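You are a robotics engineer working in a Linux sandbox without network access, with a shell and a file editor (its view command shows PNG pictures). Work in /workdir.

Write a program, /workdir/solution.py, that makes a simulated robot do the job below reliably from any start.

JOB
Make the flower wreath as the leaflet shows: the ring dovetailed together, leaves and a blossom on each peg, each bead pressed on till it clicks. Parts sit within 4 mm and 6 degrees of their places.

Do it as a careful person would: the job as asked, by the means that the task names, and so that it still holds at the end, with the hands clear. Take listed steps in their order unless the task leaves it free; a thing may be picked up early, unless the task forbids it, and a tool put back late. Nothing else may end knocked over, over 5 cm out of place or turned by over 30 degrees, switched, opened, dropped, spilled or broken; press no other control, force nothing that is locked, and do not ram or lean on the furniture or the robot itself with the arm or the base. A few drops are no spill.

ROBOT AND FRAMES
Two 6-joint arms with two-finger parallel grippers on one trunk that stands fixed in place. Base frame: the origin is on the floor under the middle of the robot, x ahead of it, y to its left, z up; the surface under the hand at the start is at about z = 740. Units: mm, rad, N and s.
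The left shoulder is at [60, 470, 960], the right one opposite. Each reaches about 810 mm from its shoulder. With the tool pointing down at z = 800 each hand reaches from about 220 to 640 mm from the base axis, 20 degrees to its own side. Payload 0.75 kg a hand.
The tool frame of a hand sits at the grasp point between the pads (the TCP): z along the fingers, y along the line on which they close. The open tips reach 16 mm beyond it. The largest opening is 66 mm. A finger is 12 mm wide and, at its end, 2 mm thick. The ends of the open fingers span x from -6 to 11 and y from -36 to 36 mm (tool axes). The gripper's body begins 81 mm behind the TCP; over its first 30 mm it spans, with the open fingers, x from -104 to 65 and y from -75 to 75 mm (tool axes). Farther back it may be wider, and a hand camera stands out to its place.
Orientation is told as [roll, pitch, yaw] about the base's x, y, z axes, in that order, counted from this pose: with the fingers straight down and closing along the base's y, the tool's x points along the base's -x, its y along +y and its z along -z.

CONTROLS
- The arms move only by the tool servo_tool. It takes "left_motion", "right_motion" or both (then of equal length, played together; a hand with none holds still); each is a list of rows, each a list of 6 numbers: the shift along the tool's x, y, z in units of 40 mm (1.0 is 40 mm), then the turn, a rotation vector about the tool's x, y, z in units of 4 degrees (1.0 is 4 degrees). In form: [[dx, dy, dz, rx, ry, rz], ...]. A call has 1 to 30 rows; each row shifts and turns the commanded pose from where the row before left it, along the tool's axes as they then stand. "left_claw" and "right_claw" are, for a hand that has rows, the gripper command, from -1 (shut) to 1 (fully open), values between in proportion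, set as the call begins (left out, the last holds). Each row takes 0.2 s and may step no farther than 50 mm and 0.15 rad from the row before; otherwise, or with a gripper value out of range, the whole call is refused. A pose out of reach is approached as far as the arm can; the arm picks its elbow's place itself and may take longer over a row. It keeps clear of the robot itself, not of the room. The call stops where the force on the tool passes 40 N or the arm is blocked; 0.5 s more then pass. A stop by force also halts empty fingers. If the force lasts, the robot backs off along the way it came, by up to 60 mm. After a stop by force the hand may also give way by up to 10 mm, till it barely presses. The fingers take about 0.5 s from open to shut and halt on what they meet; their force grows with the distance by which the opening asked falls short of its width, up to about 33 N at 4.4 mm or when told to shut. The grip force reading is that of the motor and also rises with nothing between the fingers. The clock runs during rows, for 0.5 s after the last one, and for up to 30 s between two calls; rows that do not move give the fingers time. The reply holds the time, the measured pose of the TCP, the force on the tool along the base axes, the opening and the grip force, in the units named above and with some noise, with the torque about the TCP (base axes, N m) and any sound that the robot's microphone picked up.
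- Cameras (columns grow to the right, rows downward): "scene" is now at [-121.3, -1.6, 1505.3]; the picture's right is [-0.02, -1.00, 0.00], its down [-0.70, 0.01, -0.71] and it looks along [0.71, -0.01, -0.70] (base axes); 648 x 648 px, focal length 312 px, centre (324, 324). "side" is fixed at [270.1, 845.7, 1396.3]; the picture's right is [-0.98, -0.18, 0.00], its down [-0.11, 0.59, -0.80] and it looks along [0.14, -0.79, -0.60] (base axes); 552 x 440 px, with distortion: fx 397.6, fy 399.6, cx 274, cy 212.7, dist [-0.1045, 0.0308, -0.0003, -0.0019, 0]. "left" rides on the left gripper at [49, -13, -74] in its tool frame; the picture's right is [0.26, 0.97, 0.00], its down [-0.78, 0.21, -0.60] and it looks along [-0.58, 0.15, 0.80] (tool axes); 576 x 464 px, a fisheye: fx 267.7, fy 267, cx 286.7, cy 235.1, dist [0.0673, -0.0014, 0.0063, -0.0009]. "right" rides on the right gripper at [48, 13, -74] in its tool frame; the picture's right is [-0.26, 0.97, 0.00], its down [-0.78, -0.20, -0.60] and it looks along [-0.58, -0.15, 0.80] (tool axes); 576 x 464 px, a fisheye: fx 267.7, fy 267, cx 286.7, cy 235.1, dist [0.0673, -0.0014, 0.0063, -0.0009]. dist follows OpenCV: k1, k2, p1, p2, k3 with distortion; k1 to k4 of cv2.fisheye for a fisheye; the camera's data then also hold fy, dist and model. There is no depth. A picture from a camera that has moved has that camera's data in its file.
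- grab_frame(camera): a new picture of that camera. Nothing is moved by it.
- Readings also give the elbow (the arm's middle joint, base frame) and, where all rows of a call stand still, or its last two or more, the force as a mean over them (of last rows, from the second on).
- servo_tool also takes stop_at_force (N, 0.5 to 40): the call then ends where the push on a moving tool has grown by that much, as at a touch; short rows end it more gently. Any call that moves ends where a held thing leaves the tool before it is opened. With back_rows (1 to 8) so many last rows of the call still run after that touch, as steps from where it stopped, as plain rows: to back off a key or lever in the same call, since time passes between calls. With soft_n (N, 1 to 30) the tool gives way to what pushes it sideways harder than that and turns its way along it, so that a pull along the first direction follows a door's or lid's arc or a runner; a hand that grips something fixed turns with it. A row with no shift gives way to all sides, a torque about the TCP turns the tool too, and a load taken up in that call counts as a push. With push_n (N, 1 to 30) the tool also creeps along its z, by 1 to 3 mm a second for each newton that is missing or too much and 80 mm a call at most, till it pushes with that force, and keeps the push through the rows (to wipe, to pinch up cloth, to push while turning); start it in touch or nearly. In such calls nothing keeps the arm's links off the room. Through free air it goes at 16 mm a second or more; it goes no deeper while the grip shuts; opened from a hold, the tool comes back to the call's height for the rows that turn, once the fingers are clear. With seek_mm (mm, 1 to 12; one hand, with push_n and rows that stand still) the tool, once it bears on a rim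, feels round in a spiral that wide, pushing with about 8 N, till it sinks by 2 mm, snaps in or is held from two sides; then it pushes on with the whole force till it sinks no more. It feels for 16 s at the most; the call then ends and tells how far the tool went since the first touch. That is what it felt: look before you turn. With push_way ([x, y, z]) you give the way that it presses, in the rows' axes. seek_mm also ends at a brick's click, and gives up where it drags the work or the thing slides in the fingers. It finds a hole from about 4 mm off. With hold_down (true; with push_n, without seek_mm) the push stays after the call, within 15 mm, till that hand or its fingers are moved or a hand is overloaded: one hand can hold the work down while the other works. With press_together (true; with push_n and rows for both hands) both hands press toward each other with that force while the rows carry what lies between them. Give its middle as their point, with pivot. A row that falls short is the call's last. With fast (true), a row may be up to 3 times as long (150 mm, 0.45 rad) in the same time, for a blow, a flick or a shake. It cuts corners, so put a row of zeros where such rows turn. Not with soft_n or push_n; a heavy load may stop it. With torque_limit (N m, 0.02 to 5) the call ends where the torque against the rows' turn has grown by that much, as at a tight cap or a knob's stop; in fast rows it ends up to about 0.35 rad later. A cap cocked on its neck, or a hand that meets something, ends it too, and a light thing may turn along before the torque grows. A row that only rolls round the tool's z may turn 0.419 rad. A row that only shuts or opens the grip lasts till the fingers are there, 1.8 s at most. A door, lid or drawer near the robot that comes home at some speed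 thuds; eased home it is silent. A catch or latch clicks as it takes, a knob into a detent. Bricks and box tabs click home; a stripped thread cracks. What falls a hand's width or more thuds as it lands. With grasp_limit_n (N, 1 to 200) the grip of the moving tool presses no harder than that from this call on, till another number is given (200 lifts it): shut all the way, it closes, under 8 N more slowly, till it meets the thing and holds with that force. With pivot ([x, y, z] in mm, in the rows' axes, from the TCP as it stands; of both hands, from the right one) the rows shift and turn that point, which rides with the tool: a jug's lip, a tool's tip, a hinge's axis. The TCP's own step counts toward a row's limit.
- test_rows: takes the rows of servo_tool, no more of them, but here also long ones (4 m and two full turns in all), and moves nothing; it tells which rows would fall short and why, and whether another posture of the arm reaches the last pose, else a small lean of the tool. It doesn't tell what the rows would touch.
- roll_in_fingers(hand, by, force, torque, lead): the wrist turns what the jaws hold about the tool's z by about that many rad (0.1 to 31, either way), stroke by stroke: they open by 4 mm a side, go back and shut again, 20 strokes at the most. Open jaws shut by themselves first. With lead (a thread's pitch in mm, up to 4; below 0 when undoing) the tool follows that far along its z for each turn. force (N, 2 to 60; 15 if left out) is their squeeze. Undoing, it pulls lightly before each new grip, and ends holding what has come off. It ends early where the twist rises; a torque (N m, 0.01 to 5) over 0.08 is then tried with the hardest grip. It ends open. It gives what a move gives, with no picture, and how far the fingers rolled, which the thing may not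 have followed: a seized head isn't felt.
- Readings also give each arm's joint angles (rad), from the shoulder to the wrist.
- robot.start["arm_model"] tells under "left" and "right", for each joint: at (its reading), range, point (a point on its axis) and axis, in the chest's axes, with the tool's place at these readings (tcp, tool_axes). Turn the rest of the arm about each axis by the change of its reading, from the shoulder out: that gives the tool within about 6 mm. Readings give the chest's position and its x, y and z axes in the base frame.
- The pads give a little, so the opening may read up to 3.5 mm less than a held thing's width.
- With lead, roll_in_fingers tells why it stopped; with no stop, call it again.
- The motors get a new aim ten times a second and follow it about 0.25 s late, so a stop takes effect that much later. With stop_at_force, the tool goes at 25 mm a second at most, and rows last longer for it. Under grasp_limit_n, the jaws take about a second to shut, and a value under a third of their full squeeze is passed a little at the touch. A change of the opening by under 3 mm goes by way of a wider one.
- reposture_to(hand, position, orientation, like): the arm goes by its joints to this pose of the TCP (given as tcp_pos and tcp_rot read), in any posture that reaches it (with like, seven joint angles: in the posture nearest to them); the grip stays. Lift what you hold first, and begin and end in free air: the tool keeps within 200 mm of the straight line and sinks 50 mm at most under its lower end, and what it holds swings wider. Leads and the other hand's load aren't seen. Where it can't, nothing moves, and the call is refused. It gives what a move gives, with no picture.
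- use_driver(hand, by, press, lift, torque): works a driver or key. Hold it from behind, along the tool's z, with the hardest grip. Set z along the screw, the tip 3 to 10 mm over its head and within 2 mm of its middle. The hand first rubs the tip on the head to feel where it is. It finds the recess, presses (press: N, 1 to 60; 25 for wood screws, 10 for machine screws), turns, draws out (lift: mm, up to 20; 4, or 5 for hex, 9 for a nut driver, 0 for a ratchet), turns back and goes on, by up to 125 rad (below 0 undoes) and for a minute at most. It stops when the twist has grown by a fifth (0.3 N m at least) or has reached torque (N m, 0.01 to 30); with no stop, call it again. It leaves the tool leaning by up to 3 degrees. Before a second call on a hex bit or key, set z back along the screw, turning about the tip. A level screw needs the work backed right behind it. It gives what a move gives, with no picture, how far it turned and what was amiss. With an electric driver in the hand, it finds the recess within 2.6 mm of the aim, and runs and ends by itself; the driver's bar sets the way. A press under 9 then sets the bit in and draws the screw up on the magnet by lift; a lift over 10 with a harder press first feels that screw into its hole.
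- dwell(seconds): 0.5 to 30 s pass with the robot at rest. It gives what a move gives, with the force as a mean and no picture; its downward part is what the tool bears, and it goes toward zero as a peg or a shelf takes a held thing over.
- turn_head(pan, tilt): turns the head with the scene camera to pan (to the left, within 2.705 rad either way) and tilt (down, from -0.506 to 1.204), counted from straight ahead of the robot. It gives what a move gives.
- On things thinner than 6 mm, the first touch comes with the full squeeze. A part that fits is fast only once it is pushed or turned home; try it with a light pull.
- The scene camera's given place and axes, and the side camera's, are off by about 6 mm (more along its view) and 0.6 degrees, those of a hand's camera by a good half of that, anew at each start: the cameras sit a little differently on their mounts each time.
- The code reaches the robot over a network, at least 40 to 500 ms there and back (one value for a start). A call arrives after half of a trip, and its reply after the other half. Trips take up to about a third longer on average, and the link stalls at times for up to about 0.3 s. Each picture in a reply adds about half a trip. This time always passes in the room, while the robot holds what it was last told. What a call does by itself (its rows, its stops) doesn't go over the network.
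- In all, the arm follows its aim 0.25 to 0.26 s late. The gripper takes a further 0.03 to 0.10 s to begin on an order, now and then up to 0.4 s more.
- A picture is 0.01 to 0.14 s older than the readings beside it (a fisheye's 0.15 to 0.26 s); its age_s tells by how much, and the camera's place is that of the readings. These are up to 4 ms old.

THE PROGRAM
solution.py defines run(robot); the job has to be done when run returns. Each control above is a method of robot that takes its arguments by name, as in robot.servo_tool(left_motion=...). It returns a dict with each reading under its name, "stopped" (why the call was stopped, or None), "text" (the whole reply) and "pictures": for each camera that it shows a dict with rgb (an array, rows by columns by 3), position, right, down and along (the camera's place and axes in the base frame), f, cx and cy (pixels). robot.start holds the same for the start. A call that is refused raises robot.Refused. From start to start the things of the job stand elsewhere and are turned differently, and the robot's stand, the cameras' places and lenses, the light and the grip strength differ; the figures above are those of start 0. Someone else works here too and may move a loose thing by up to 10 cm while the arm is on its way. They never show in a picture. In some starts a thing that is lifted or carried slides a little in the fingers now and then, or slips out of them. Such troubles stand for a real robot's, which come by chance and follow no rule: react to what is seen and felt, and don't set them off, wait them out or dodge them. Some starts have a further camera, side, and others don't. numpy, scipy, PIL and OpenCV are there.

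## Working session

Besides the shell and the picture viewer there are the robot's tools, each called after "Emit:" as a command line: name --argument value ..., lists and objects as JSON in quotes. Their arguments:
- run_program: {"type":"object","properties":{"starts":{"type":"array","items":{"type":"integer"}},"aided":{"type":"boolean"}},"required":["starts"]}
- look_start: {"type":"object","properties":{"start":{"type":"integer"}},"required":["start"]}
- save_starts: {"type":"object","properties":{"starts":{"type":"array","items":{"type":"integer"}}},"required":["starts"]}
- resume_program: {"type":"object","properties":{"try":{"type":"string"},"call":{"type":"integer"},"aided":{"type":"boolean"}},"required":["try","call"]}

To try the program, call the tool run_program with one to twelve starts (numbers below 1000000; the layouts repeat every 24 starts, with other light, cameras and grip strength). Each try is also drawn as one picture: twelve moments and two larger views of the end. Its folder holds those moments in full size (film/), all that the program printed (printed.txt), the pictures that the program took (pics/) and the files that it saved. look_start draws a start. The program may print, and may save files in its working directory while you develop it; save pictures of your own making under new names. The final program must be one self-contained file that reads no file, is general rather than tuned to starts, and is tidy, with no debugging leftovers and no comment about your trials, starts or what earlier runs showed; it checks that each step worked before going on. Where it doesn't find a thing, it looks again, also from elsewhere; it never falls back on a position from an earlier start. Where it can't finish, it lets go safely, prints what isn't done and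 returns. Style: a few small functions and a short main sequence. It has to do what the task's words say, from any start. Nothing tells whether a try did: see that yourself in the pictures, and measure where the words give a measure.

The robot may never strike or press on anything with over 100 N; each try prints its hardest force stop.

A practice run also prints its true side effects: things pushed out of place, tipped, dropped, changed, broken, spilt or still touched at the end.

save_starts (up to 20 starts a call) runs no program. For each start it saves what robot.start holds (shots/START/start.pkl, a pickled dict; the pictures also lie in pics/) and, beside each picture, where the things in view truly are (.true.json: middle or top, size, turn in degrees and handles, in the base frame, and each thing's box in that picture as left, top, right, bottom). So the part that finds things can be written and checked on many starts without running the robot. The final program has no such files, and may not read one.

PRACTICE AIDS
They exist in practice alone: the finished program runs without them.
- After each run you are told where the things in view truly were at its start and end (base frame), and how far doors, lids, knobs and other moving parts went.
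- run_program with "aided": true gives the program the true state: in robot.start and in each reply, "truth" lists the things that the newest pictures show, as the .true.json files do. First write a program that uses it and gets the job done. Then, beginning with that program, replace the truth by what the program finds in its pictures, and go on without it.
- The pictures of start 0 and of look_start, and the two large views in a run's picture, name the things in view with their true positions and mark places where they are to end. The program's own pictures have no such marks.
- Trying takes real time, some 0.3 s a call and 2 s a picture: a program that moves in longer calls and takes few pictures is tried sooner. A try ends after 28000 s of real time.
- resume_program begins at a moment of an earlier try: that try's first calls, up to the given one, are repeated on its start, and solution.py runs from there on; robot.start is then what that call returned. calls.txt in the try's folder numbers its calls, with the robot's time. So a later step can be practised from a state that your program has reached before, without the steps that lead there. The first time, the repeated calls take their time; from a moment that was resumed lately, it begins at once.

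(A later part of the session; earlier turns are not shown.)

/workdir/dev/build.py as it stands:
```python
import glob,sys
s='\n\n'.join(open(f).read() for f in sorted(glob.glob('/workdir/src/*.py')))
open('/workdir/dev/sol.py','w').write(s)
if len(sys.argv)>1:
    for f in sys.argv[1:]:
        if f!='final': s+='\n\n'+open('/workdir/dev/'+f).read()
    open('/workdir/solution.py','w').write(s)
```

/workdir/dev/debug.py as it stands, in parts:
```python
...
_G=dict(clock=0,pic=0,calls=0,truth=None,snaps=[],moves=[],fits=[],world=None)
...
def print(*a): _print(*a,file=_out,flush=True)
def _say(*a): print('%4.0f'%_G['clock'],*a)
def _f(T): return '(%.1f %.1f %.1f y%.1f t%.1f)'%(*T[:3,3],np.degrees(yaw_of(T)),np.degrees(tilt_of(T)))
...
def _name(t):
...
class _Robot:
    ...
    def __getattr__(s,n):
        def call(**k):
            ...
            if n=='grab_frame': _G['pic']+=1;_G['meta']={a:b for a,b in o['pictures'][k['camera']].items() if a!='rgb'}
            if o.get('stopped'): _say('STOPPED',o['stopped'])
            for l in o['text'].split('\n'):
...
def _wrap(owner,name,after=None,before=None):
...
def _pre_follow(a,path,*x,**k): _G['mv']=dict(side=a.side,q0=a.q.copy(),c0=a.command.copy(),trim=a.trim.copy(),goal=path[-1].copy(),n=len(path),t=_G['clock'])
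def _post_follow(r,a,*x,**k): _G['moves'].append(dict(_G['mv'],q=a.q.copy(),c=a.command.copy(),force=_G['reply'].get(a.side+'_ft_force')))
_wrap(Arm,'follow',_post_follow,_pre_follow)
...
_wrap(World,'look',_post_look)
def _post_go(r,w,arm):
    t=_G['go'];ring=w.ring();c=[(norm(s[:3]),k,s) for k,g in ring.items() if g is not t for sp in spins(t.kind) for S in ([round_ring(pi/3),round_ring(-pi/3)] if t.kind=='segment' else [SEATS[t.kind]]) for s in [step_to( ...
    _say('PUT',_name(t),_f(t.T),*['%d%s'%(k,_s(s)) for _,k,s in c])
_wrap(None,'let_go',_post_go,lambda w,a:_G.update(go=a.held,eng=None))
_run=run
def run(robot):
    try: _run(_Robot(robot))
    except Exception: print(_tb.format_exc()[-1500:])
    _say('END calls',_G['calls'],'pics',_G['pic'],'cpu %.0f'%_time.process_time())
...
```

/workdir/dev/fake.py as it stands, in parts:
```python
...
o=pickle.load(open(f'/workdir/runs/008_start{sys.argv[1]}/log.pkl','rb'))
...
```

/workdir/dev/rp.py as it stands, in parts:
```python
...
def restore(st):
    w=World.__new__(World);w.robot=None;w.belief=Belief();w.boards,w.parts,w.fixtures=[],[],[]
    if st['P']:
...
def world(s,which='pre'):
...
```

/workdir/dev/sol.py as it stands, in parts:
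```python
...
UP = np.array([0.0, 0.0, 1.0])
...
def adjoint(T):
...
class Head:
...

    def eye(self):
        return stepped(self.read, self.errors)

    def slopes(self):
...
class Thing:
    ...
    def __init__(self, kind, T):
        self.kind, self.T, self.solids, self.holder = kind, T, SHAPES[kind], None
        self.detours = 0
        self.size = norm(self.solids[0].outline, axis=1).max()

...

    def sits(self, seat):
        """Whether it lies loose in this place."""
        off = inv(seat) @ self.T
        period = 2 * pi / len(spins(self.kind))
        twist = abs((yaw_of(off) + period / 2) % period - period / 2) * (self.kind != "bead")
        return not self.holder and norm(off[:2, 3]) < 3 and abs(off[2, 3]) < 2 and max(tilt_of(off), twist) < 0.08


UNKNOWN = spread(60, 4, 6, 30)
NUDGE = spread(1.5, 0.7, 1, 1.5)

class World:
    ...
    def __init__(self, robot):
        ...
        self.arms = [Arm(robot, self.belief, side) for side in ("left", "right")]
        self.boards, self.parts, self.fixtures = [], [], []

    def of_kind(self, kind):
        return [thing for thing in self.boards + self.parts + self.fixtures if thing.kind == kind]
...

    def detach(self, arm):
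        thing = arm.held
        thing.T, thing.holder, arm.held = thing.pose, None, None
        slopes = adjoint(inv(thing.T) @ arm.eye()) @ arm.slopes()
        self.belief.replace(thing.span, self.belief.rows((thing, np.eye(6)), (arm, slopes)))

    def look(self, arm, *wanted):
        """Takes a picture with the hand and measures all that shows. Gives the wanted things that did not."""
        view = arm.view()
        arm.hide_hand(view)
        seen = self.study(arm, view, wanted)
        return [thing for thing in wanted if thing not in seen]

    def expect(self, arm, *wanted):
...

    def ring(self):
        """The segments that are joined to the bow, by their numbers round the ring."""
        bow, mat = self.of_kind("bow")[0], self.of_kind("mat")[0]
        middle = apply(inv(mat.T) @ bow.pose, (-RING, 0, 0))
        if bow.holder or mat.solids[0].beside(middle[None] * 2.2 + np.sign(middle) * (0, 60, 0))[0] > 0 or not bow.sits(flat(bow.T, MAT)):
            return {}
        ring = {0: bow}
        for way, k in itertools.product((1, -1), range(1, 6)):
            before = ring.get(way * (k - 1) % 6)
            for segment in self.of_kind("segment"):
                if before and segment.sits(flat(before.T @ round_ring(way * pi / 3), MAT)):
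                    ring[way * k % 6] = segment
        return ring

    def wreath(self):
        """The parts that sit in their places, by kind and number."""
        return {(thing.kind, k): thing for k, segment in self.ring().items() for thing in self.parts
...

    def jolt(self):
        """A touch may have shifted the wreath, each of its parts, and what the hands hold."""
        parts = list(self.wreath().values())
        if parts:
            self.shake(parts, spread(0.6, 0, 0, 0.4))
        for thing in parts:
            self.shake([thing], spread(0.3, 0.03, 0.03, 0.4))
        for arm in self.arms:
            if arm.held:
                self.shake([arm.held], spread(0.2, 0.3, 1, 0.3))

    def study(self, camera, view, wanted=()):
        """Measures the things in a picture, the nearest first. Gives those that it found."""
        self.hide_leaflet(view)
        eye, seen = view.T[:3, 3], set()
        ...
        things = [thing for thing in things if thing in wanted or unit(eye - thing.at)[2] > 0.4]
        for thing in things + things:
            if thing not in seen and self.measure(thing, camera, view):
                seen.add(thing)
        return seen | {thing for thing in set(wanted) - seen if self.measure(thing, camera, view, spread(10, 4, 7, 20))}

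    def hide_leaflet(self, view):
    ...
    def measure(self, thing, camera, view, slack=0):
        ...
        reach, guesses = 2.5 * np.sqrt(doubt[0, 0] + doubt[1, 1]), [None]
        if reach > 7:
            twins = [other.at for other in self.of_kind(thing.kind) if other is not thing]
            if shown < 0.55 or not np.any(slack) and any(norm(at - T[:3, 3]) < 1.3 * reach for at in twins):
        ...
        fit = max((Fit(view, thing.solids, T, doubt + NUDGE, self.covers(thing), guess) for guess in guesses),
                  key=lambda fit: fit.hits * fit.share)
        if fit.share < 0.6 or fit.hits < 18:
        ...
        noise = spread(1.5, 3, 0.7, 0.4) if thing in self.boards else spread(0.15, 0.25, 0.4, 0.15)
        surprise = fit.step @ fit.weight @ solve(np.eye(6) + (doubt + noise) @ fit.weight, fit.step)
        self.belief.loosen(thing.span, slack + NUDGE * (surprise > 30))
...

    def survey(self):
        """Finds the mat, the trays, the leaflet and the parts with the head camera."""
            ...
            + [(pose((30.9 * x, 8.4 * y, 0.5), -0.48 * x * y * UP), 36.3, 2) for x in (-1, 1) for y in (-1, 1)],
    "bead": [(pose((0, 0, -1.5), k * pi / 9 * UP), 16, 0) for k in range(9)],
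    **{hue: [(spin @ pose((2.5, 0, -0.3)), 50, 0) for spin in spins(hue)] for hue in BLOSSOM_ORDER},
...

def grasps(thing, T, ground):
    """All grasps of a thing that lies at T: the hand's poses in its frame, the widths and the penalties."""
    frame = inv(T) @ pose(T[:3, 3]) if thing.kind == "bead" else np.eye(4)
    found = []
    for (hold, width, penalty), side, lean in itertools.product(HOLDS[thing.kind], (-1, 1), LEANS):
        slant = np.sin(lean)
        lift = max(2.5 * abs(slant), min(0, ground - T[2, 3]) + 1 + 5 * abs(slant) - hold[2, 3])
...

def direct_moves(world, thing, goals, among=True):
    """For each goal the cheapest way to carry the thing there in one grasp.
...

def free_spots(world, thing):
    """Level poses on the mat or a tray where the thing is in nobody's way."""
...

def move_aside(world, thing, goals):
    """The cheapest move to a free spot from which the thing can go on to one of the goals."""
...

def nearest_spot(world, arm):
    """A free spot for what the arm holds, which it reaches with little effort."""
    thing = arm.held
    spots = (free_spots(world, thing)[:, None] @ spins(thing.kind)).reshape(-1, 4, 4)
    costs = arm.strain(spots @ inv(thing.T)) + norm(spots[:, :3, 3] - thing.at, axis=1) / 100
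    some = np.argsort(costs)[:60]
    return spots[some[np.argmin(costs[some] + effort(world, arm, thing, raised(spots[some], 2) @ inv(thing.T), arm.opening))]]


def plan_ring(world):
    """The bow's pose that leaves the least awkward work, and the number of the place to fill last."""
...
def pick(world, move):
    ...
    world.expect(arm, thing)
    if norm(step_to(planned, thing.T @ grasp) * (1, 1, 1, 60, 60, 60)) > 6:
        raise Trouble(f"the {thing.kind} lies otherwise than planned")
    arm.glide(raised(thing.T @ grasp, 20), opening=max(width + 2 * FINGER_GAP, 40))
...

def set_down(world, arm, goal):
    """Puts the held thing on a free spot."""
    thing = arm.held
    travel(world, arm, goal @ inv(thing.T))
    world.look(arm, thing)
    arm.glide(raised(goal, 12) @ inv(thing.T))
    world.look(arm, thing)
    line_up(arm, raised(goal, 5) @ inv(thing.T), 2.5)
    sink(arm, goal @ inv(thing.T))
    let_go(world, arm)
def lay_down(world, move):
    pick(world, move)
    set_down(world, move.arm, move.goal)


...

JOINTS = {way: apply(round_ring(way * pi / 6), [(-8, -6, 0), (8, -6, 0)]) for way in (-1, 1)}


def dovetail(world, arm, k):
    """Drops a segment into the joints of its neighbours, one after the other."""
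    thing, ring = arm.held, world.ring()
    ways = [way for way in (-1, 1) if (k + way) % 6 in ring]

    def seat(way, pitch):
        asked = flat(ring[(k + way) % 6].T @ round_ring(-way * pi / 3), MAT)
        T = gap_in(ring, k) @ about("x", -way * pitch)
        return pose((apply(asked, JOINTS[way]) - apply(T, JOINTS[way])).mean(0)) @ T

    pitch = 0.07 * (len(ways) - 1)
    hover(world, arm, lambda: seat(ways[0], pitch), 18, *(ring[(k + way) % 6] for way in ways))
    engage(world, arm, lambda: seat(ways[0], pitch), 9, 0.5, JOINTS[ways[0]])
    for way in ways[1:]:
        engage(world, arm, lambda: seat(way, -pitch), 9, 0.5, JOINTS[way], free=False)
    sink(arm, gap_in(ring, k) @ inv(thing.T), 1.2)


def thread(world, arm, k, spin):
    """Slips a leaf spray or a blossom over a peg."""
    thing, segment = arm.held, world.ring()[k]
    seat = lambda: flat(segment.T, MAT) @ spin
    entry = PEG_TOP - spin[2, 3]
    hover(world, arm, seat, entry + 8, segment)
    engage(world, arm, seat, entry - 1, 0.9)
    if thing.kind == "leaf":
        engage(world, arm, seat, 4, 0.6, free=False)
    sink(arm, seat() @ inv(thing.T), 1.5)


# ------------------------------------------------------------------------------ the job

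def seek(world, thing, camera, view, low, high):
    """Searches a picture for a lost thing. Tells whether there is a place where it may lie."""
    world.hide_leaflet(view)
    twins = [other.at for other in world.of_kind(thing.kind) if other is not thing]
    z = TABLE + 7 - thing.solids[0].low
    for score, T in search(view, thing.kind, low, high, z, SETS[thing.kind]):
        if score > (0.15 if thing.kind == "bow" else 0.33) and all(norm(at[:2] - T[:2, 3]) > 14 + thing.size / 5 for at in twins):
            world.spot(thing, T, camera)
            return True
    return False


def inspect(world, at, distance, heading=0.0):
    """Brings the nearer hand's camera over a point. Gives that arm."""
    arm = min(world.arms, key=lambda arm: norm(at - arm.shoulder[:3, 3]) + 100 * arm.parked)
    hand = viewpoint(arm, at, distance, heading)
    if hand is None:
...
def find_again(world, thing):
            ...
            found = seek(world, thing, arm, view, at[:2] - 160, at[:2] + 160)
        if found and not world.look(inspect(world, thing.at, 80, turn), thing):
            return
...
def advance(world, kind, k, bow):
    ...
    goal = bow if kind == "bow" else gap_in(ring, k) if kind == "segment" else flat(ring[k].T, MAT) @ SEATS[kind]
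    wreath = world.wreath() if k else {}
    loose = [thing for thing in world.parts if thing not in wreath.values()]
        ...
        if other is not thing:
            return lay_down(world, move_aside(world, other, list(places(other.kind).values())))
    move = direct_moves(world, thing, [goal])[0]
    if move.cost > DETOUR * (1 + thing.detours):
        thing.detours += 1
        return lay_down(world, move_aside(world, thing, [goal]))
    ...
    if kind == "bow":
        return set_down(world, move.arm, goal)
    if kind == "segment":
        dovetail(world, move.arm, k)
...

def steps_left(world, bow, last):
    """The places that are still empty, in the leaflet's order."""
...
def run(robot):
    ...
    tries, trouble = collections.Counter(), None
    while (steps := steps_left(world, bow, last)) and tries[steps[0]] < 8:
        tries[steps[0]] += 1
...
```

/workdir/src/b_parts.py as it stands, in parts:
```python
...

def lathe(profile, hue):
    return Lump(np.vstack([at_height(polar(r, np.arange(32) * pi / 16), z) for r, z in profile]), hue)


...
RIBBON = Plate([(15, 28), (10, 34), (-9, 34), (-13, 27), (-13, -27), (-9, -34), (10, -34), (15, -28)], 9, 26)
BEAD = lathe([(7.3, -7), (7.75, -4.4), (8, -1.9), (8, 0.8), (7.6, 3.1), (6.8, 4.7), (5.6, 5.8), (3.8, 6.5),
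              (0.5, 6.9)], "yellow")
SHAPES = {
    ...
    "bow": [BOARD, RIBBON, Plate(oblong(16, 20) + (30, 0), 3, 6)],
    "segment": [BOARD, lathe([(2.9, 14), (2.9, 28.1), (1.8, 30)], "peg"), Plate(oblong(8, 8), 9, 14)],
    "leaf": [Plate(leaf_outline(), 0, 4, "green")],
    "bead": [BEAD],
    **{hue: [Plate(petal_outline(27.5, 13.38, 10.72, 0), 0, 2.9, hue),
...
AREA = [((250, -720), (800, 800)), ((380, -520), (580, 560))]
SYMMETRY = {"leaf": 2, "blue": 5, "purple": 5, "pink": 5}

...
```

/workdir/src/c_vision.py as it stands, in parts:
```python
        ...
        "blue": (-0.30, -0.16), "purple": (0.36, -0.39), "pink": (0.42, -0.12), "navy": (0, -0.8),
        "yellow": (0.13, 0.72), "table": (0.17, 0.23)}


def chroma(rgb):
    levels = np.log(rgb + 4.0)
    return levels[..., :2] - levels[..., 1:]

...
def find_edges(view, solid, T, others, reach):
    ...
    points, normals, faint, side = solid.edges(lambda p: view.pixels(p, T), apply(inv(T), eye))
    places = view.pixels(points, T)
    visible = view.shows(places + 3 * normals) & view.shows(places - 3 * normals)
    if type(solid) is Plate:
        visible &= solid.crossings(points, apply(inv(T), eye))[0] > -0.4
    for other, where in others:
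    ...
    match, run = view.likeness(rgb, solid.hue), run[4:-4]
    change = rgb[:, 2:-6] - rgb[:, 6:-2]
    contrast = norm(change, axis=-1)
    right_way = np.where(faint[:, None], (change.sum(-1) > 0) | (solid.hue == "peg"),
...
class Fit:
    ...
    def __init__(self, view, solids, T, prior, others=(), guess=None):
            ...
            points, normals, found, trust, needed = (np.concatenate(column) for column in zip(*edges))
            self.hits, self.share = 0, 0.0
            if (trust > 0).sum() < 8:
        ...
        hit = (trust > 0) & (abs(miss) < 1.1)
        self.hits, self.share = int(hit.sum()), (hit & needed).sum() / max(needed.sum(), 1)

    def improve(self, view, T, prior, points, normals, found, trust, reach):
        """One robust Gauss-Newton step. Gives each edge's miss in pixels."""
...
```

View /workdir/tmp/m.png

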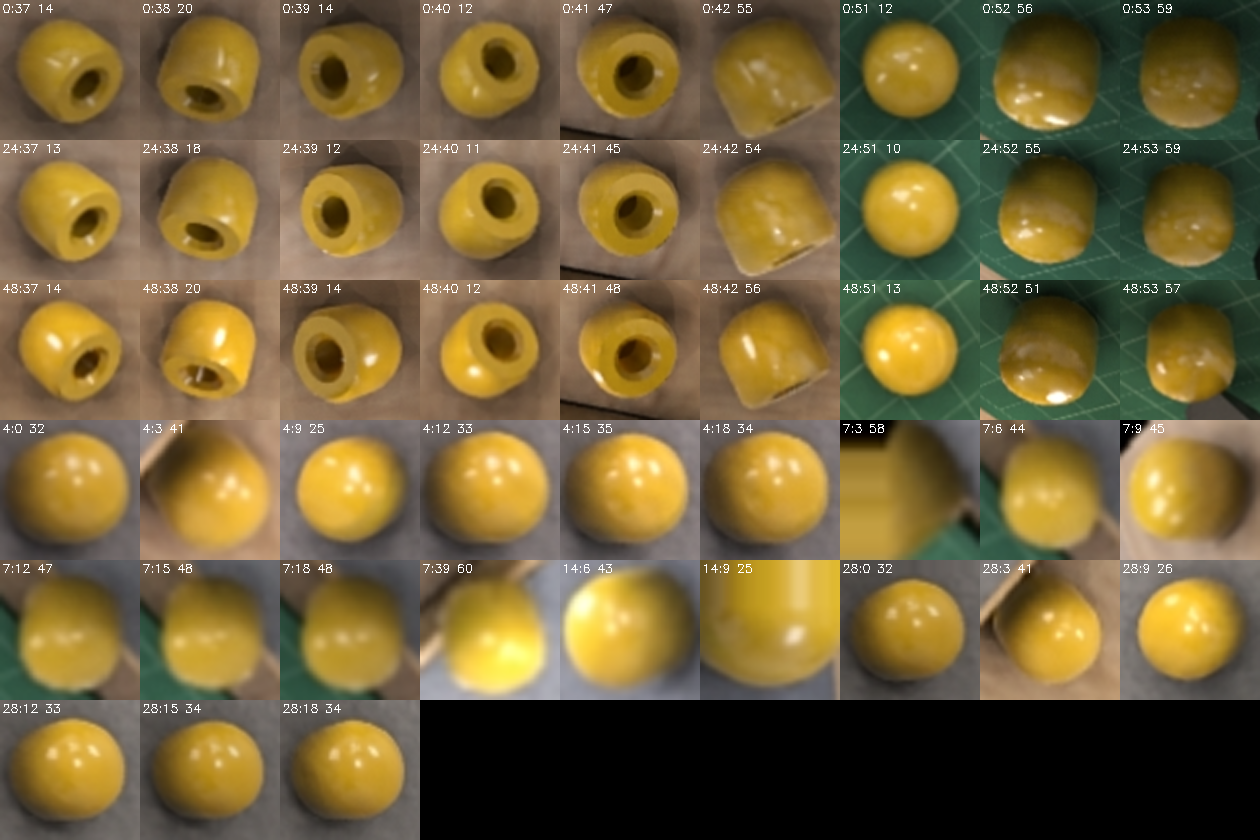

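```bash
cd /workdir && cp -r src tmp/src16 && cat > dev/e1.py <<'E'
from sub import *
# ---- parts
sub('b','''def lathe(profile, hue):
    return Lump(np.vstack([at_height(polar(r, np.arange(32) * pi / 16), z) for r, z in profile]), hue)
''','''class Bore(Lump):
    """A hole that only shows from below."""

    def edges(self, pixels, eye):
        return super().edges(pixels, eye, 20 * int(unit(eye)[2] < -0.3))


def lathe(profile):
    return np.vstack([at_height(polar(r, np.arange(32) * pi / 16), z) for r, z in profile])
''')
sub('b','''BEAD = lathe([(7.3, -7), (7.75, -4.4), (8, -1.9), (8, 0.8), (7.6, 3.1), (6.8, 4.7), (5.6, 5.8), (3.8, 6.5),
              (0.5, 6.9)], "yellow")''','''BEAD = Lump(lathe([(7.3, -7), (7.75, -4.4), (8, -1.9), (8, 0.8), (7.6, 3.1), (6.8, 4.7), (5.6, 5.8), (3.8, 6.5),
                   (0.5, 6.9)]), "yellow")''')
sub('b','lathe([(2.9, 14), (2.9, 28.1), (1.8, 30)], "peg")','Lump(lathe([(2.9, 14), (2.9, 28.1), (1.8, 30)]), "peg")')
sub('b','"bead": [BEAD],','"bead": [BEAD, Bore(lathe([(3.4, -6.5)]), "black")],')
sub('b','''SYMMETRY = {''','''LAYERS = {**dict.fromkeys(BLOSSOM_ORDER, 2), "bow": 0, "segment": 0, "leaf": 1, "bead": 3}
BEAD_LIES = [pose(), about("y", pi)] + [about("z", k * pi / 5) @ about("y", tilt) for k in range(10) for tilt in (1.6, 2.1, 2.6)]
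SYMMETRY = {''')
open('/workdir/src/b_parts.py','a').write('''

def joint(way):
    """Two points in the dovetail toward the next (1) or the former (-1) segment."""
    return apply(round_ring(way * pi / 6), [(-8, -6, 0), (8, -6, 0)])


def bead_height(tilt):
    """How high a bead's middle lies when its axis leans that far."""
    return -apply(about("y", tilt), BEAD.points)[:, 2].min()
''')
# ---- vision
sub('c','''    places = view.pixels(points, T)
    visible =''','''    places = view.pixels(points, T)
    if not len(points):
        return points, normals, places, side, faint
    visible =''')
sub('c','''    change = rgb[:, 2:-6] - rgb[:, 6:-2]
''','''    level = rgb.mean((1, 2), keepdims=True) + 1
    light = (rgb / level) ** GAMMA * level / GAMMA
    change = light[:, 2:-6] - light[:, 6:-2]
''')
sub('c','''

def chroma(''','''GAMMA = 2.2


def chroma(''')
sub('c','"table": (0.17, 0.23)}\nGAMMA' if 0 else 'self.hits, self.share = 0, 0.0','self.hits = self.share = self.merit = 0')
sub('c','''max(needed.sum(), 1)
''','''max(needed.sum(), 1)
        self.merit = self.hits * self.share
''')
# ---- world
sub('e','self.detours = 0','self.detours, self.clicked = 0, False')
redef('e','sits','''
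    def sits(self, seat):
        """Whether it rests in this place, and a bead only once it has clicked."""
        off = inv(seat) @ self.T
        if self.kind == "bead":
            return self.clicked and not self.holder
        period = 2 * pi / len(spins(self.kind))
        twist = abs((yaw_of(off) + period / 2) % period - period / 2)
        return not self.holder and norm(off[:2, 3]) < 3.5 and abs(off[2, 3]) < 2.4 and max(tilt_of(off), twist) < 0.08
''')
sub('e','''        self.boards, self.parts, self.fixtures = [], [], []
''','''        self.boards, self.parts, self.fixtures = [], [], []
        self.middle, self.closed_ring = np.zeros(2), {}
''')
redef('e','ground','''
    def ground(self, points, parts=()):
        """The height of table, mat, tray or one of these parts under the points."""
        heights = [TABLE + (board.solids[0].beside(apply(inv(board.T), points)) < 5) * board.solids[0].high
                   for board in self.boards]
        heights += [(solid.beside(apply(inv(part.T), points)) < 0) * (part.at[2] + solid.high)
                    for part in parts for solid in part.solids if type(solid) is Plate and solid.hue]
        return np.max(heights, axis=0)
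''')
redef('e','detach','''
    def detach(self, arm):
        thing = arm.held
        thing.T, thing.holder, arm.held = thing.pose, None, None
        self.inherit(thing, arm)

    def inherit(self, thing, camera):
        """The thing's pose was known against the camera alone, so it takes on the camera's errors."""
        slopes = adjoint(inv(thing.T) @ camera.eye()) @ camera.slopes()
        self.belief.replace(thing.span, self.belief.rows((thing, np.eye(6)), (camera, slopes)))
''')
redef('e','look','''
    def look(self, arm, *wanted):
        """Takes a picture with the hand and gives the things that it shows. The wanted are sought harder."""
        view = arm.view()
        arm.hide_hand(view)
        return self.study(arm, view, wanted)
''')
redef('e','expect','''
    def expect(self, arm, thing):
        seen = self.look(arm, thing)
        if thing not in seen:
            raise Lost(thing)
        return seen
''')
redef('e','ring','''
    def ring(self):
        """The segments that are joined to the bow on the mat, by their numbers round the ring."""
        bow = self.of_kind("bow")[0]
        if self.closed_ring or not bow.sits(flat(bow.T, MAT)):
            return self.closed_ring
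        ring = {0: bow}
        for way, k in itertools.product((1, -1), range(1, 6)):
            before = ring.get(way * (k - 1) % 6)
            for segment in self.of_kind("segment"):
                if before and segment.sits(flat(before.T @ round_ring(way * pi / 3), MAT)):
                    ring[way * k % 6] = segment
        if len(ring) == 6 and max(tilt_of(segment.T) for segment in ring.values()) < 0.045:
            self.closed_ring = ring
        return ring if len(ring) > 1 or norm(apply(bow.T, (-RING, 0, 0))[:2] - self.middle) < 15 else {}
''')
redef('e','wreath','''
    def stacks(self):
        """For each number round the ring, the segment and the parts that sit on it, from below."""
        stacks = {}
        for k, segment in self.ring().items():
            stacks[k] = sorted((thing for thing in self.parts if norm(thing.at[:2] - segment.at[:2]) < 6),
                               key=lambda thing: LAYERS[thing.kind])
            while stacks[k][1:] and not stacks[k][-1].sits(segment.T @ SEATS[stacks[k][-1].kind]):
                stacks[k].pop()
        return stacks

    def wreath(self):
        """The parts that sit in their places, by kind and number."""
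        return {(thing.kind, k): thing for k, stack in self.stacks().items() for thing in stack}
''')
redef('e','jolt','''
    def jolt(self):
        """A touch may have shifted the wreath, each of its parts, and what the hands hold."""
        stacks = list(self.stacks().values())
        if stacks:
            self.shake(sum(stacks, []), spread(0.8, 0, 0, 0.4))
        for stack in stacks:
            self.shake(stack, spread(0.3, 0.02, 0.02, 0.4))
            for thing in stack[1:]:
                self.shake([thing], spread(0.1, 0.02, 0.02, 0.4))
        for arm in self.arms:
            if arm.held:
                self.shake([arm.held], spread(0.2, 0.3, 1.5, 0.3))
''')
sub('e','''        for thing in things + things:
            if thing not in seen and self.measure(thing, camera, view):
                seen.add(thing)
        return seen | {thing for thing in set(wanted) - seen if self.measure(thing, camera, view, spread(10, 4, 7, 20))}
''','''        beads = {thing for thing in wanted if thing.kind == "bead" and not thing.holder}
        for thing in things + things:
            if thing not in seen | beads and self.measure(thing, camera, view):
                seen.add(thing)
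        seen |= {thing for thing in set(wanted) - seen - beads if self.measure(thing, camera, view, spread(10, 4, 7, 20))}
        return seen | {bead for bead in beads if self.measure_bead(bead, camera, view)}
''')
sub('e','key=lambda fit: fit.hits * fit.share)','key=lambda fit: fit.merit)')
sub('e','''        surprise = fit.step''','''        if thing.kind == "bead":
            sight = apply(inv(T), view.T[:3, 3]) / 5
            noise = spread(0.3, 0.3, 60, 60) + np.pad(np.outer(sight, sight), (0, 3))
        surprise = fit.step''')
sub('e','''    def survey(self):''','''    def measure_bead(self, bead, camera, view):
        """Finds a loose bead afresh, and which way up it lies. What it rests on gives its height."""
        view.T, at, covers = camera.eye(), bead.at, self.covers(bead)
        eye, twins = view.T[:3, 3], [other.at for other in self.of_kind("bead") if other is not bead]
        places = [T for score, T in search(view, "bead", at[:2] - 30, at[:2] + 30, at[2], 3)
                  if score > 0.3 and all(norm(twin - T[:3, 3]) > min(10, norm(at - T[:3, 3])) for twin in twins)]
        if not places:
            return False
        place = min(places, key=lambda T: norm(T[:3, 3] - at))
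        fits = [Fit(view, bead.solids, place @ lie, spread(4, 4, 1 + 9 * (tilt_of(lie) > 0), 1), covers, place @ lie)
                for lie in BEAD_LIES]
        fit = max(fits, key=lambda fit: fit.merit + 4 * (fit is fits[0]))
        if fit.merit < 15:
            return False
        tilt = 0 if fit is fits[0] else tilt_of(fit.T)
        at, flats = fit.T[:3, 3], [part for part in self.parts if not part.holder]
        for _ in range(2):
            at = eye + (at - eye) * (self.ground(at[None], flats)[0] + bead_height(tilt) - eye[2]) / (at - eye)[2]
        bead.T = pose(at, np.arctan2(fit.T[1, 2], fit.T[0, 2]) * (tilt > 0) * UP) @ about("y", tilt)
        self.belief.fade(bead.span, 0, spread(0.5, 0.5, 1, 1))
        self.inherit(bead, camera)
        return True

    def survey(self):''')
# ---- planning
sub('f','''"bead": [(pose((0, 0, -1.5), k * pi / 9 * UP), 16, 0) for k in range(9)],''','''"bead": [(pose((0, 0, -2.5), (k + 4) * pi / 8 * UP), 16, 0) for k in range(8)],''')
sub('f','''    frame = inv(T) @ pose(T[:3, 3]) if thing.kind == "bead" else np.eye(4)
    found = []
    for (hold, width, penalty), side, lean in itertools.product(HOLDS[thing.kind], (-1, 1), LEANS):
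''','''    frame, holds, found = np.eye(4), HOLDS[thing.kind], []
    if tipped(thing, T):
        frame, holds = about("y", -tilt_of(T)), holds[:1]
    for (hold, width, penalty), side, lean in itertools.product(holds, (-1, 1), LEANS):
''')
sub('f','''def grasps(''','''def tipped(thing, T):
    return thing.kind == "bead" and tilt_of(T) > 0.8


def grasps(''')
redef('f','direct_moves','''
def blindness(world, thing, goals, hands):
    """For each goal and grasp of a segment, how badly the camera would show the joints to be made."""
    costs = np.zeros((len(goals), len(hands)))
    ring = [segment.at for segment in world.ring().values() if thing.solids[0] is BOARD and segment is not thing]
    ahead = {way: apply(inv(hands), joint(way))[..., 0].mean(1) for way in (-1, 1)}
    for cost, goal in zip(costs, goals if ring else ()):
        ways = [way for way in (-1, 1) if norm(ring - (goal @ round_ring(way * pi / 3))[:3, 3], axis=1).min() < 12]
        if len(ways) == 1:
            cost += np.interp(ahead[ways[0]], (-30, -5, 5, 35, 52, 62), (14, 7, 0, 0.5, 3, 14))
        elif ways:
            cost += np.interp(np.maximum(*ahead.values()), (10, 30, 52, 62), (8, 1, 0, 14))
    return costs


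def put_effort(world, arm, thing, turned, hands, widths, among):
    """What it costs to put the thing down, for each goal, each of its like turns and each grasp."""
    return (1.5 * effort(world, arm, thing, raised(turned, 2)[:, :, None] @ hands, widths, among)
            + blindness(world, thing, turned[:, 0], hands)[:, None])


def like_turns(thing, goals):
    """For each goal the poses that are as good."""
    places = np.array([pose(goal[:3, 3]) for goal in goals])[:, None]
    return places @ spins(thing.kind) @ inv(places) @ np.array(goals)[:, None]


def direct_moves(world, thing, goals, among=True):
    """For each goal the cheapest way to carry the thing there in one grasp.

    With among the hand keeps clear of what lies about the goals now.
    """
    hands, widths, penalties = grasps(thing, thing.T, world.ground(thing.at[None])[0])
    turned = like_turns(thing, goals)
    costs = np.full((len(goals), 2, turned.shape[1], len(hands)), np.inf)
    for side, arm in enumerate(world.arms):
        pick = penalties + effort(world, arm, thing, thing.T @ hands, widths)
        good = np.isfinite(pick)
        if good.any():
            costs[:, side][..., good] = pick[good] + put_effort(world, arm, thing, turned, hands[good], widths[good], among)
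    best = [np.unravel_index(cost.argmin(), cost.shape) for cost in costs]
    return [Move(cost.min(), world.arms[side], thing, hands[k], widths[k], goal[spin])
            for cost, goal, (side, spin, k) in zip(costs, turned, best)]
''')
redef('f','free_spots','''
def free_spots(world, thing, for_long=False):
    """Level poses on the mat or a tray with room round the thing; for_long, clear of the ring's place too."""
    places = at_height(grid((326, -400), (660, 600), 22).reshape(-1, 2), TABLE)
    places[:, 2] = world.ground(places) - thing.solids[0].low
    yaws = np.arange(0, 2 * pi / len(spins(thing.kind)) - 0.01, pi / 6)
    spots = np.array([pose(at, yaw * UP) for at in places for yaw in yaws])
    rim = thing.solids[0].rim[::5]
    points = apply(spots, at_height(np.vstack([disc(24), rim + 12 * unit(rim), rim / 2]), thing.solids[0].low))
    step = world.ground(points) - points[..., 2]
    others = [other for other in world.boards + world.fixtures + world.parts if other is not thing]
    good = (step[:, :16].min(1) > -1) & (step.max(1) < 1) & (points[:, 0, 2] > TABLE + 1)
    if for_long:
        good &= abs(norm(points[..., :2] - world.middle, axis=-1) - RING).min(1) > 38
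    return spots[good][clearance(world, points[good] + 5 * UP, others) > 6]
''')
redef('f','move_aside','''
def move_aside(world, thing, goals, for_long=False):
    """The cheapest move to a free spot from which the thing can go on to one of the goals."""
    spots = free_spots(world, thing, for_long)
    if tipped(thing, thing.T):
        return turn_bead(world, thing, spots)
    hands, widths, penalties = grasps(thing, np.eye(4), thing.solids[0].low)
    ends = {arm: penalties + put_effort(world, arm, thing, like_turns(thing, goals), hands, widths, not for_long).min((0, 1))
            for arm in world.arms}
    for among in (False, True):
        onward = [(ends[arm] + effort(world, arm, thing, spots[:, None] @ hands, widths, among)).min(1) for arm in ends]
        moves = direct_moves(world, thing, spots, among)
        order = np.argsort(np.min(onward, axis=0).clip(0, 3 * DETOUR) + [move.cost / 2 for move in moves])
        spots = spots[order[:60]]
    return moves[order[0]]


def turn_bead(world, bead, spots):
    """The move that brings a tipped bead as near to upright as one grasp allows."""
    spots = spots[::1 + len(spots) // 40]
    moves = [move for tilt in (0.1, 0.3, 0.5, pi / 2, 2) if tilt < tilt_of(bead.T) + 0.3
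             for move in direct_moves(world, bead, raised(spots, bead_height(tilt) - bead_height(0)) @ about("y", tilt))]
    return min(moves, key=lambda move: move.cost + 15 * tilt_of(move.goal))
''')
redef('f','nearest_spot','''
def nearest_spot(world, arm):
    """A free spot for what the arm holds, which it reaches with little effort."""
    thing = arm.held
    lie = about("y", tilt_of(thing.pose) * tipped(thing, thing.pose))
    spots = like_turns(thing, free_spots(world, thing) @ lie).reshape(-1, 4, 4)
    costs = arm.strain(spots @ inv(thing.T)) + norm(spots[:, :3, 3] - thing.at, axis=1) / 100
    some = np.argsort(costs)[:100]
    return spots[some[np.argmin(costs[some] + effort(world, arm, thing, raised(spots[some], 2) @ inv(thing.T), arm.opening))]]
''')
# ---- skills
sub('g','''    if norm(step_to(planned, thing.T @ grasp) * (1, 1, 1, 60, 60, 60)) > 6:
''','''    if thing.kind == "bead" and not tipped(thing, planned @ inv(grasp)):
        grasp = pose(-(planned @ inv(grasp))[:3, 3]) @ planned
    if norm(step_to(planned, thing.T @ grasp) * np.repeat([1, max(thing.size, 25)], 3)) > 8:
''')
redef('g','let_go','''
def let_go(world, arm, goal):
    """Opens the fingers a little, draws the hand up and looks how the thing has come to rest."""
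    thing = arm.held
    world.jolt()
    world.detach(arm)
    world.shake([thing], spread(1.5, 2, 3, 3))
    arm.grip(arm.opening + 2 * FINGER_GAP + 2)
    arm.glide(raised(arm.hand(), 30), pace=10, rest=0)
    arm.glide(raised(arm.hand(), 20), opening=66)
    world.expect(arm, thing)
    if abs(thing.at[2] - goal[2, 3]) < 2.2 and tilt_of(thing.T) < 0.04:
        world.level(thing, goal[2, 3])
''')
redef('g','hover','''
def hover(world, arm, goal, height):
    """Carries the held thing to this height over its goal, measuring on the way. Gives what showed."""
    thing = arm.held
    travel(world, arm, raised(goal(), height) @ inv(thing.T))
    world.shake([thing], spread(0.5, 0.5, 1, 1))
    seen = world.expect(arm, thing)
    if not arm.reaches(goal() @ inv(thing.T)):
        raise Trouble(f"the {thing.kind} is held so that its place is out of reach")
    arm.glide(raised(goal(), height) @ inv(thing.T))
    return seen | world.look(arm, thing)
''')
redef('g','set_down','''
def set_down(world, arm, goal):
    """Puts the held thing on a free spot."""
    thing = arm.held
    hover(world, arm, lambda: goal, 12)
    line_up(arm, raised(goal, 5) @ inv(thing.T), 2.5)
    sink(arm, goal @ inv(thing.T), 1)
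    let_go(world, arm, goal)
''')
redef('g','engage','''
def rise(arm, height):
    """Lifts the hand off what it touches, by about this much."""
    start = arm.hand()
    for extra in (1, 3, 5):
        arm.glide(raised(start, height + extra), free=False)
        if offset(arm, start)[1] > height - 1.5:
            break


def engage(world, arm, seat, entry, tolerance, points=((0, 0, 0),), free=True):
    """Gets these points of the held thing into what takes them, entry mm over their seat.

    A miss may swing the thing between the fingers. It swings back as it is seated, so the
    hand does not make up for that.
    """
    thing, first = arm.held, arm.held.T

    def target():
        held = apply(thing.T, points)
        swing = step_to(np.eye(4), thing.T @ inv(first))[4].clip(-0.08, 0.08)
        return seat() @ inv(thing.T) @ pose(held.mean(0), (0, swing, 0)) @ pose(-held.mean(0)), held

    for turn in range(10):
        hand, held = target()
        hand = pose(at_height(polar(tolerance * np.sqrt(max(0, turn - 1) / 2), 2.4 * turn), 0)) @ hand
        if not arm.reaches(hand):
            break
        hand = line_up(arm, raised(hand, entry + 3), tolerance, held, free) @ raised(hand, entry - 3.5)
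        for _ in range(2):
            sink(arm, hand, 1.3, 1.5)
            world.jolt()
            world.look(arm, thing)
            beside, above = offset(arm, *target())
            if above < entry - 2.2 and beside < 4:
                return
            if above > entry - 0.8 or beside > 4:
                break
            hand = raised(target()[0], entry - 5)
        rise(arm, max(3, entry + 4.5 - above))
        world.look(arm, thing)
    raise Trouble(f"the {thing.kind} does not go in")
''')
sub('g','''JOINTS = {way: apply(round_ring(way * pi / 6), [(-8, -6, 0), (8, -6, 0)]) for way in (-1, 1)}


''','')
redef('g','dovetail','''
def dovetail(world, arm, k):
    """Drops a segment into the joints of its neighbours, the one before the camera first."""
    thing, ring = arm.held, world.ring()
    ways = sorted((way for way in (-1, 1) if (k + way) % 6 in ring), key=lambda way: -apply(thing.T, joint(way))[0, 0])

    def seat(way, dip):
        asked = flat(ring[(k + way) % 6].T @ round_ring(-way * pi / 3), MAT)
        T = gap_in(ring, k) @ about("x", -way * dip * (len(ways) - 1))
        return pose((apply(asked, joint(way)) - apply(T, joint(way))).mean(0)) @ T

    if hover(world, arm, lambda: seat(ways[0], 0.07), 18).isdisjoint(ring.values()):
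        raise Lost(ring[(k + ways[0]) % 6])
    out = ways
    for _ in range(4):
        engage(world, arm, lambda: seat(out[0], 0.07 if out == ways else -0.07), 9, 0.5, joint(out[0]), out == ways)
        out = [way for way in ways if apply(thing.pose, joint(way))[:, 2].mean() > MAT + 7]
        if not out:
            break
    sink(arm, gap_in(ring, k) @ inv(thing.T), 1.5)
    let_go(world, arm, gap_in(ring, k))
''')
redef('g','thread','''
def thread(world, arm, k, spin):
    """Slips a leaf spray, a blossom or a bead over a peg."""
    thing, segment = arm.held, world.ring()[k]
    entry = PEG_TOP - spin[2, 3] - thing.solids[0].low

    def seat():
        return flat(segment.T, MAT) @ spin

    if hover(world, arm, seat, entry + 8).isdisjoint(world.wreath().values()):
        raise Lost(segment)
    engage(world, arm, seat, entry - 1, 0.9)
    if thing.kind == "leaf":
        engage(world, arm, seat, 4, 0.6, free=False)
    if thing.kind == "bead":
        thing.clicked = press_home(world, arm)
    else:
        sink(arm, seat() @ inv(thing.T), 1.5)
    let_go(world, arm, seat())


def press_home(world, arm):
    """Bears down on the held bead, harder and harder. Tells whether it clicked."""
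    start = arm.hand()
    clicked = any("click" in arm.glide(raised(start, -depth), pace=4, free=False) for depth in range(6, 50, 6))
    arm.follow([arm.q], free=False)
    world.jolt()
    world.look(arm, arm.held)
    return clicked
''')
sub('d','''    def eye(self):
        return self.hand() @ self.mount
''','''    def reaches(self, hand):
        q = self.joints_for(hand)
        return (q > LOWEST - SPARE).all() and (q < HIGHEST + SPARE).all()

    def eye(self):
        return self.hand() @ self.mount
''')
# ---- main
sub('h','if found and not world.look(inspect(world, thing.at, 80, turn), thing):','if found and thing in world.look(inspect(world, thing.at, 70, turn), thing):')
sub('h','''list(places(other.kind).values())))''','''list(places(other.kind).values()), for_long=True))''')
sub('h','if move.cost > DETOUR * (1 + thing.detours):\n        thing.detours += 1','if tipped(thing, thing.T) or move.cost > DETOUR * (1 + thing.detours):\n        thing.detours += not tipped(thing, thing.T)')
sub('h','''        return set_down(world, move.arm, goal)
    if kind == "segment":''','''        set_down(world, move.arm, goal)
    elif kind == "segment":''')
sub('h','''move.goal)
    let_go(world, move.arm)''','move.goal)')
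sub('h','wreath = world.wreath() if k else {}','wreath = world.wreath()')
redef('h','steps_left','''
def steps_left(world, last):
    """The places that are still empty, in the leaflet's order."""
    steps = [("bow", 0)] + [("segment", k) for k in (*range(1, last), *range(5, last - 1, -1))]
    steps += [(kind, k) for layer in (["leaf"] * 5, BLOSSOM_ORDER, ["bead"] * 5) for k, kind in enumerate(layer, 1)]
    wreath = world.wreath()
    return [step for step in steps if step not in wreath]
''')
sub('h','steps_left(world, bow, last)) and tries[steps[0]] < 8','steps_left(world, last)) and tries[steps[0]] < 14')
E
python3 dev/e1.py && python3 dev/build.py && cat dev/fake.py && grep -n "GAMMA" -B2 -A2 src/c_vision.py | head -12
```

```text
# dry run with a perfect arm and no pictures: finds coding errors and plan failures
import sys,pickle,numpy as np
G={};exec(compile(open('/workdir/solution.py').read(),'/workdir/solution.py','exec'),G)
from kin import *
o=pickle.load(open(f'/workdir/runs/008_start{sys.argv[1]}/log.pkl','rb'))
class R:
    class Refused(Exception): pass
    def __init__(s): s.start=o[0];s.T={h:readT(o[0],h) for h in SH};s.w={h:66 for h in SH};s.t=0
    def reply(s):
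        d=dict(stopped=None,text='clock',clock=s.t)
        for h in SH:
            q=ik(h,s.T[h]);lo,hi=G['friction'](q);s.q=getattr(s,'q',{});s.q[h]=np.clip(s.q.get(h,q),q-hi,q-lo);T=fk(h,s.q[h])
            d[h+'_tcp_pos']=T[:3,3];d[h+'_tcp_rot']=Rot.from_matrix(T[:3,:3]@R0).as_euler('xyz');d[h+'_gripper_width']=s.w[h];d[h+'_ft_force']=[0,0,0]
        return d
    def turn_head(s,**k): return s.reply()
    def dwell(s,**k): return s.reply()
    def reposture_to(s,hand,position,orientation,like): s.T[hand]=T_(Rof(orientation),position);s.t+=1;return s.reply()
    def servo_tool(s,**k):
        for h in SH:
            for r in k.get(h+'_motion',[]):
                r=np.array(r);assert np.linalg.norm(r[:3])*40<50 and np.radians(np.linalg.norm(r[3:])*4)<.15,r
                s.T[h]=s.T[h]@T_(Rot.from_rotvec(np.radians(4*r[3:])).as_matrix(),40*r[:3]);s.t+=.2
            if h+'_claw' in k: s.w[h]=33*(1+k[h+'_claw']) or W[0]-2
        s.t+=.7;return s.reply()
    def grab_frame(s,camera):
        if camera=='scene': return o[8]
        p=dict(o[0]['pictures'][camera]);C=readT(s.reply(),camera)@np.linalg.inv(readT(o[0],camera))@G['camera_pose'](p)
        p.update(position=C[:3,3],right=C[:3,0],down=C[:3,1],along=C[:3,2]);return dict(pictures={camera:p},text='')
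W=[0]
G['World'].study=lambda w,c,v,wanted=():set(w.parts)
G['World'].felt_colour=lambda w,v:np.array([.03,-.02])
G['Arm'].find_fingers=lambda a,v:True
G['_wrap'](None,'pick',None,lambda w,m:W.__setitem__(0,m.width))
import os;os.chdir('/workdir/tmp');G['run'](R())
5-        "blue": (-0.30, -0.16), "purple": (0.36, -0.39), "pink": (0.42, -0.12), "navy": (0, -0.8),
6-        "yellow": (0.13, 0.72), "table": (0.17, 0.23)}
7:GAMMA = 2.2
8-
9-
--
91-    match, run = view.likeness(rgb, solid.hue), run[4:-4]
92-    level = rgb.mean((1, 2), keepdims=True) + 1
93:    light = (rgb / level) ** GAMMA * level / GAMMA
94-    change = light[:, 2:-6] - light[:, 6:-2]
95-    contrast = norm(change, axis=-1)
```

```bash
cd /workdir && cat > dev/e1.py <<'E'
from sub import *
sub('g','''    if thing.kind == "bead" and not tipped(thing, planned @ inv(grasp)):
        grasp = pose(-(planned @ inv(grasp))[:3, 3]) @ planned
''','')
sub('e','''        tilt = 0 if fit is fits[0] else tilt_of(fit.T)
        at, flats''','''        axis = UP if fit is fits[0] else bead.T[:3, 2] if fit.T[:3, 2] @ bead.T[:3, 2] > 0.97 else fit.T[:3, 2]
        tilt = np.arccos(axis[2])
        at, flats''')
sub('e','np.arctan2(fit.T[1, 2], fit.T[0, 2]) * (tilt > 0) * UP','np.arctan2(axis[1], axis[0]) * UP')
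sub('e','''        if reach > 7:
''','''        if reach > 7 and thing.holder:
            guesses += [camera.hand() @ pose((0, 0, slide), (0, swing, 0)) @ thing.T
                        for slide in (0, 4) for swing in np.arange(-0.6, 0.7, 0.12)]
        elif reach > 7:
''')
redef('g','set_down','''
def set_down(world, arm, goal):
    """Puts the held thing on a free spot."""
    thing, planned = arm.held, goal @ inv(arm.held.T)
    travel(world, arm, planned)
    world.look(arm, thing)
    hand = goal @ inv(thing.T) if arm.reaches(goal @ inv(thing.T)) else planned
    arm.glide(raised(hand, 12), rest=0)
    line_up(arm, raised(hand, 5), 2.5)
    sink(arm, hand, 1)
    let_go(world, arm, goal)
''')
redef('g','press_home','''
def press_home(world, arm):
    """Bears down on the held bead, harder and harder. Tells whether it clicked."""
    path = [arm.joints_for(raised(arm.hand(), -depth)) for depth in range(2, 56, 2)]
    clicked = any("click" in arm.follow(path[k:k + 3], free=False) for k in range(0, len(path), 3))
    arm.follow([arm.q], free=False)
    world.jolt()
    world.look(arm, arm.held)
    return clicked
''')
sub('dev/debug.py','''            if o.get('stopped')''','''            if _G['clock']>_CAP: raise RuntimeError('time cap')
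            if o.get('stopped')''')
sub('dev/debug.py',"def _post_go(r,w,arm):","def _post_go(r,w,arm,goal):")
sub('dev/debug.py',"lambda w,a:_G.update(go=a.held,eng=None))","lambda w,a,g:_G.update(go=a.held,eng=None))")
sub('dev/debug.py',"force=_G['reply'].get(a.side+'_ft_force'))","force=_G['reply'].get(a.side+'_ft_force'),moment=_G['reply'].get(a.side+'_moment'))")
sub('dev/debug.py',"_run=run\n",'''def _post_bead(r,w,b,c,v): _say(' bead',_name(b),r,_f(b.T))
_wrap(World,'measure_bead',_post_bead)
def _pre_level(w,t,z,*a):
    if _G['clock']>30: _say(' level',_name(t),'%.1f t%.1f'%(t.at[2]-z,np.degrees(tilt_of(t.T))))
_wrap(World,'level',None,_pre_level)
_wrap(None,'press_home',lambda r,w,a:_say('PRESSED',r,_f(a.held.pose)),lambda w,a:_say('PRESS call',_G['calls'],_f(a.held.pose)))
_CAP=3000
_run=run
''')
sub('dev/debug.py',"print(_tb.format_exc()[-1500:])","print(_tb.format_exc()[-900 if 'time cap' not in _tb.format_exc() and 'many troub' not in _tb.format_exc() else -20:])")
sub('dev/rp.py',"w.robot=None;","w.robot=None;w.closed_ring={};")
sub('dev/fake.py',"text='clock'","text='clock click'")
E
python3 dev/e1.py; cat > dev/short.py <<'E'
_CAP=470
_plan=plan_ring
def plan_ring(w):
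    r=_plan(w)
    for b in sorted(w.of_kind('bead'),key=lambda b:-b.at[1]):
        try:
            a=w.arms[0];h=viewpoint(a,b.at,60,yaw_of(a.hand()@DOWN))
            if h is None: _say('no viewpoint',_name(b),_f(b.T));continue
            travel(w,a,h,66)
            if b not in w.look(a,b): find_again(w,b)
        except Trouble as t: _say('TROUBLE',t)
    for b in w.of_kind('bead'):
        for _ in range(4):
            if tipped(b,b.T):
                try: lay_down(w,move_aside(w,b,[]))
                except Trouble as t: recover(w,t)
    return r
def steps_left(w,last):
    wr=w.wreath();k=_G.setdefault('k',1 if int(w.robot.start['left_tcp_pos'][0])%2 else 5)
    return [s for s in [('bow',0),('segment',k),('leaf',k),('blue',k),('bead',k)] if s not in wr]
E
python3 dev/build.py debug.py && time python3 dev/fake.py 3 && grep "PICK\|TROUB\|END\|Error\|File" log.txt | cut -c1-150 | tail -45
```

```text
  59 PICK call 33 se1 left cost 2.4 w42 (572.5 27.0 745.0 y0.0 t0.0) lean 30 at [-6.9 35.6  4.2] to (502.0 370.0 750.0 y150.0 t0.0)
  99 PICK call 55 bo0 left cost 4.0 w42 (457.0 -39.0 743.0 y90.0 t0.0) lean 37 at [ -2.1 -19.8   4.5] to (534.3 59.5 743.0 y30.0 t0.0)
 137 PICK call 76 se2 left cost 8.8 w6 (437.5 178.5 745.0 y-52.5 t0.0) lean 11 at [ 0.   0.  16.5] to (452.0 107.0 743.0 y90.0 t0.0)
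  File "/workdir/solution.py", line 1689, in run
  File "/workdir/solution.py", line 1605, in run
  File "/workdir/solution.py", line 1643, in h
  File "/workdir/solution.py", line 1576, in advance
  File "/workdir/solution.py", line 1454, in dovetail
  File "/workdir/solution.py", line 1642, in h
TypeError: <lambda>() takes from 5 to 6 positional arguments but 7 were given
 162 END calls 90 pics 25 cpu 4
real	0m3.933s
user	0m3.876s
sys	0m0.248s
```

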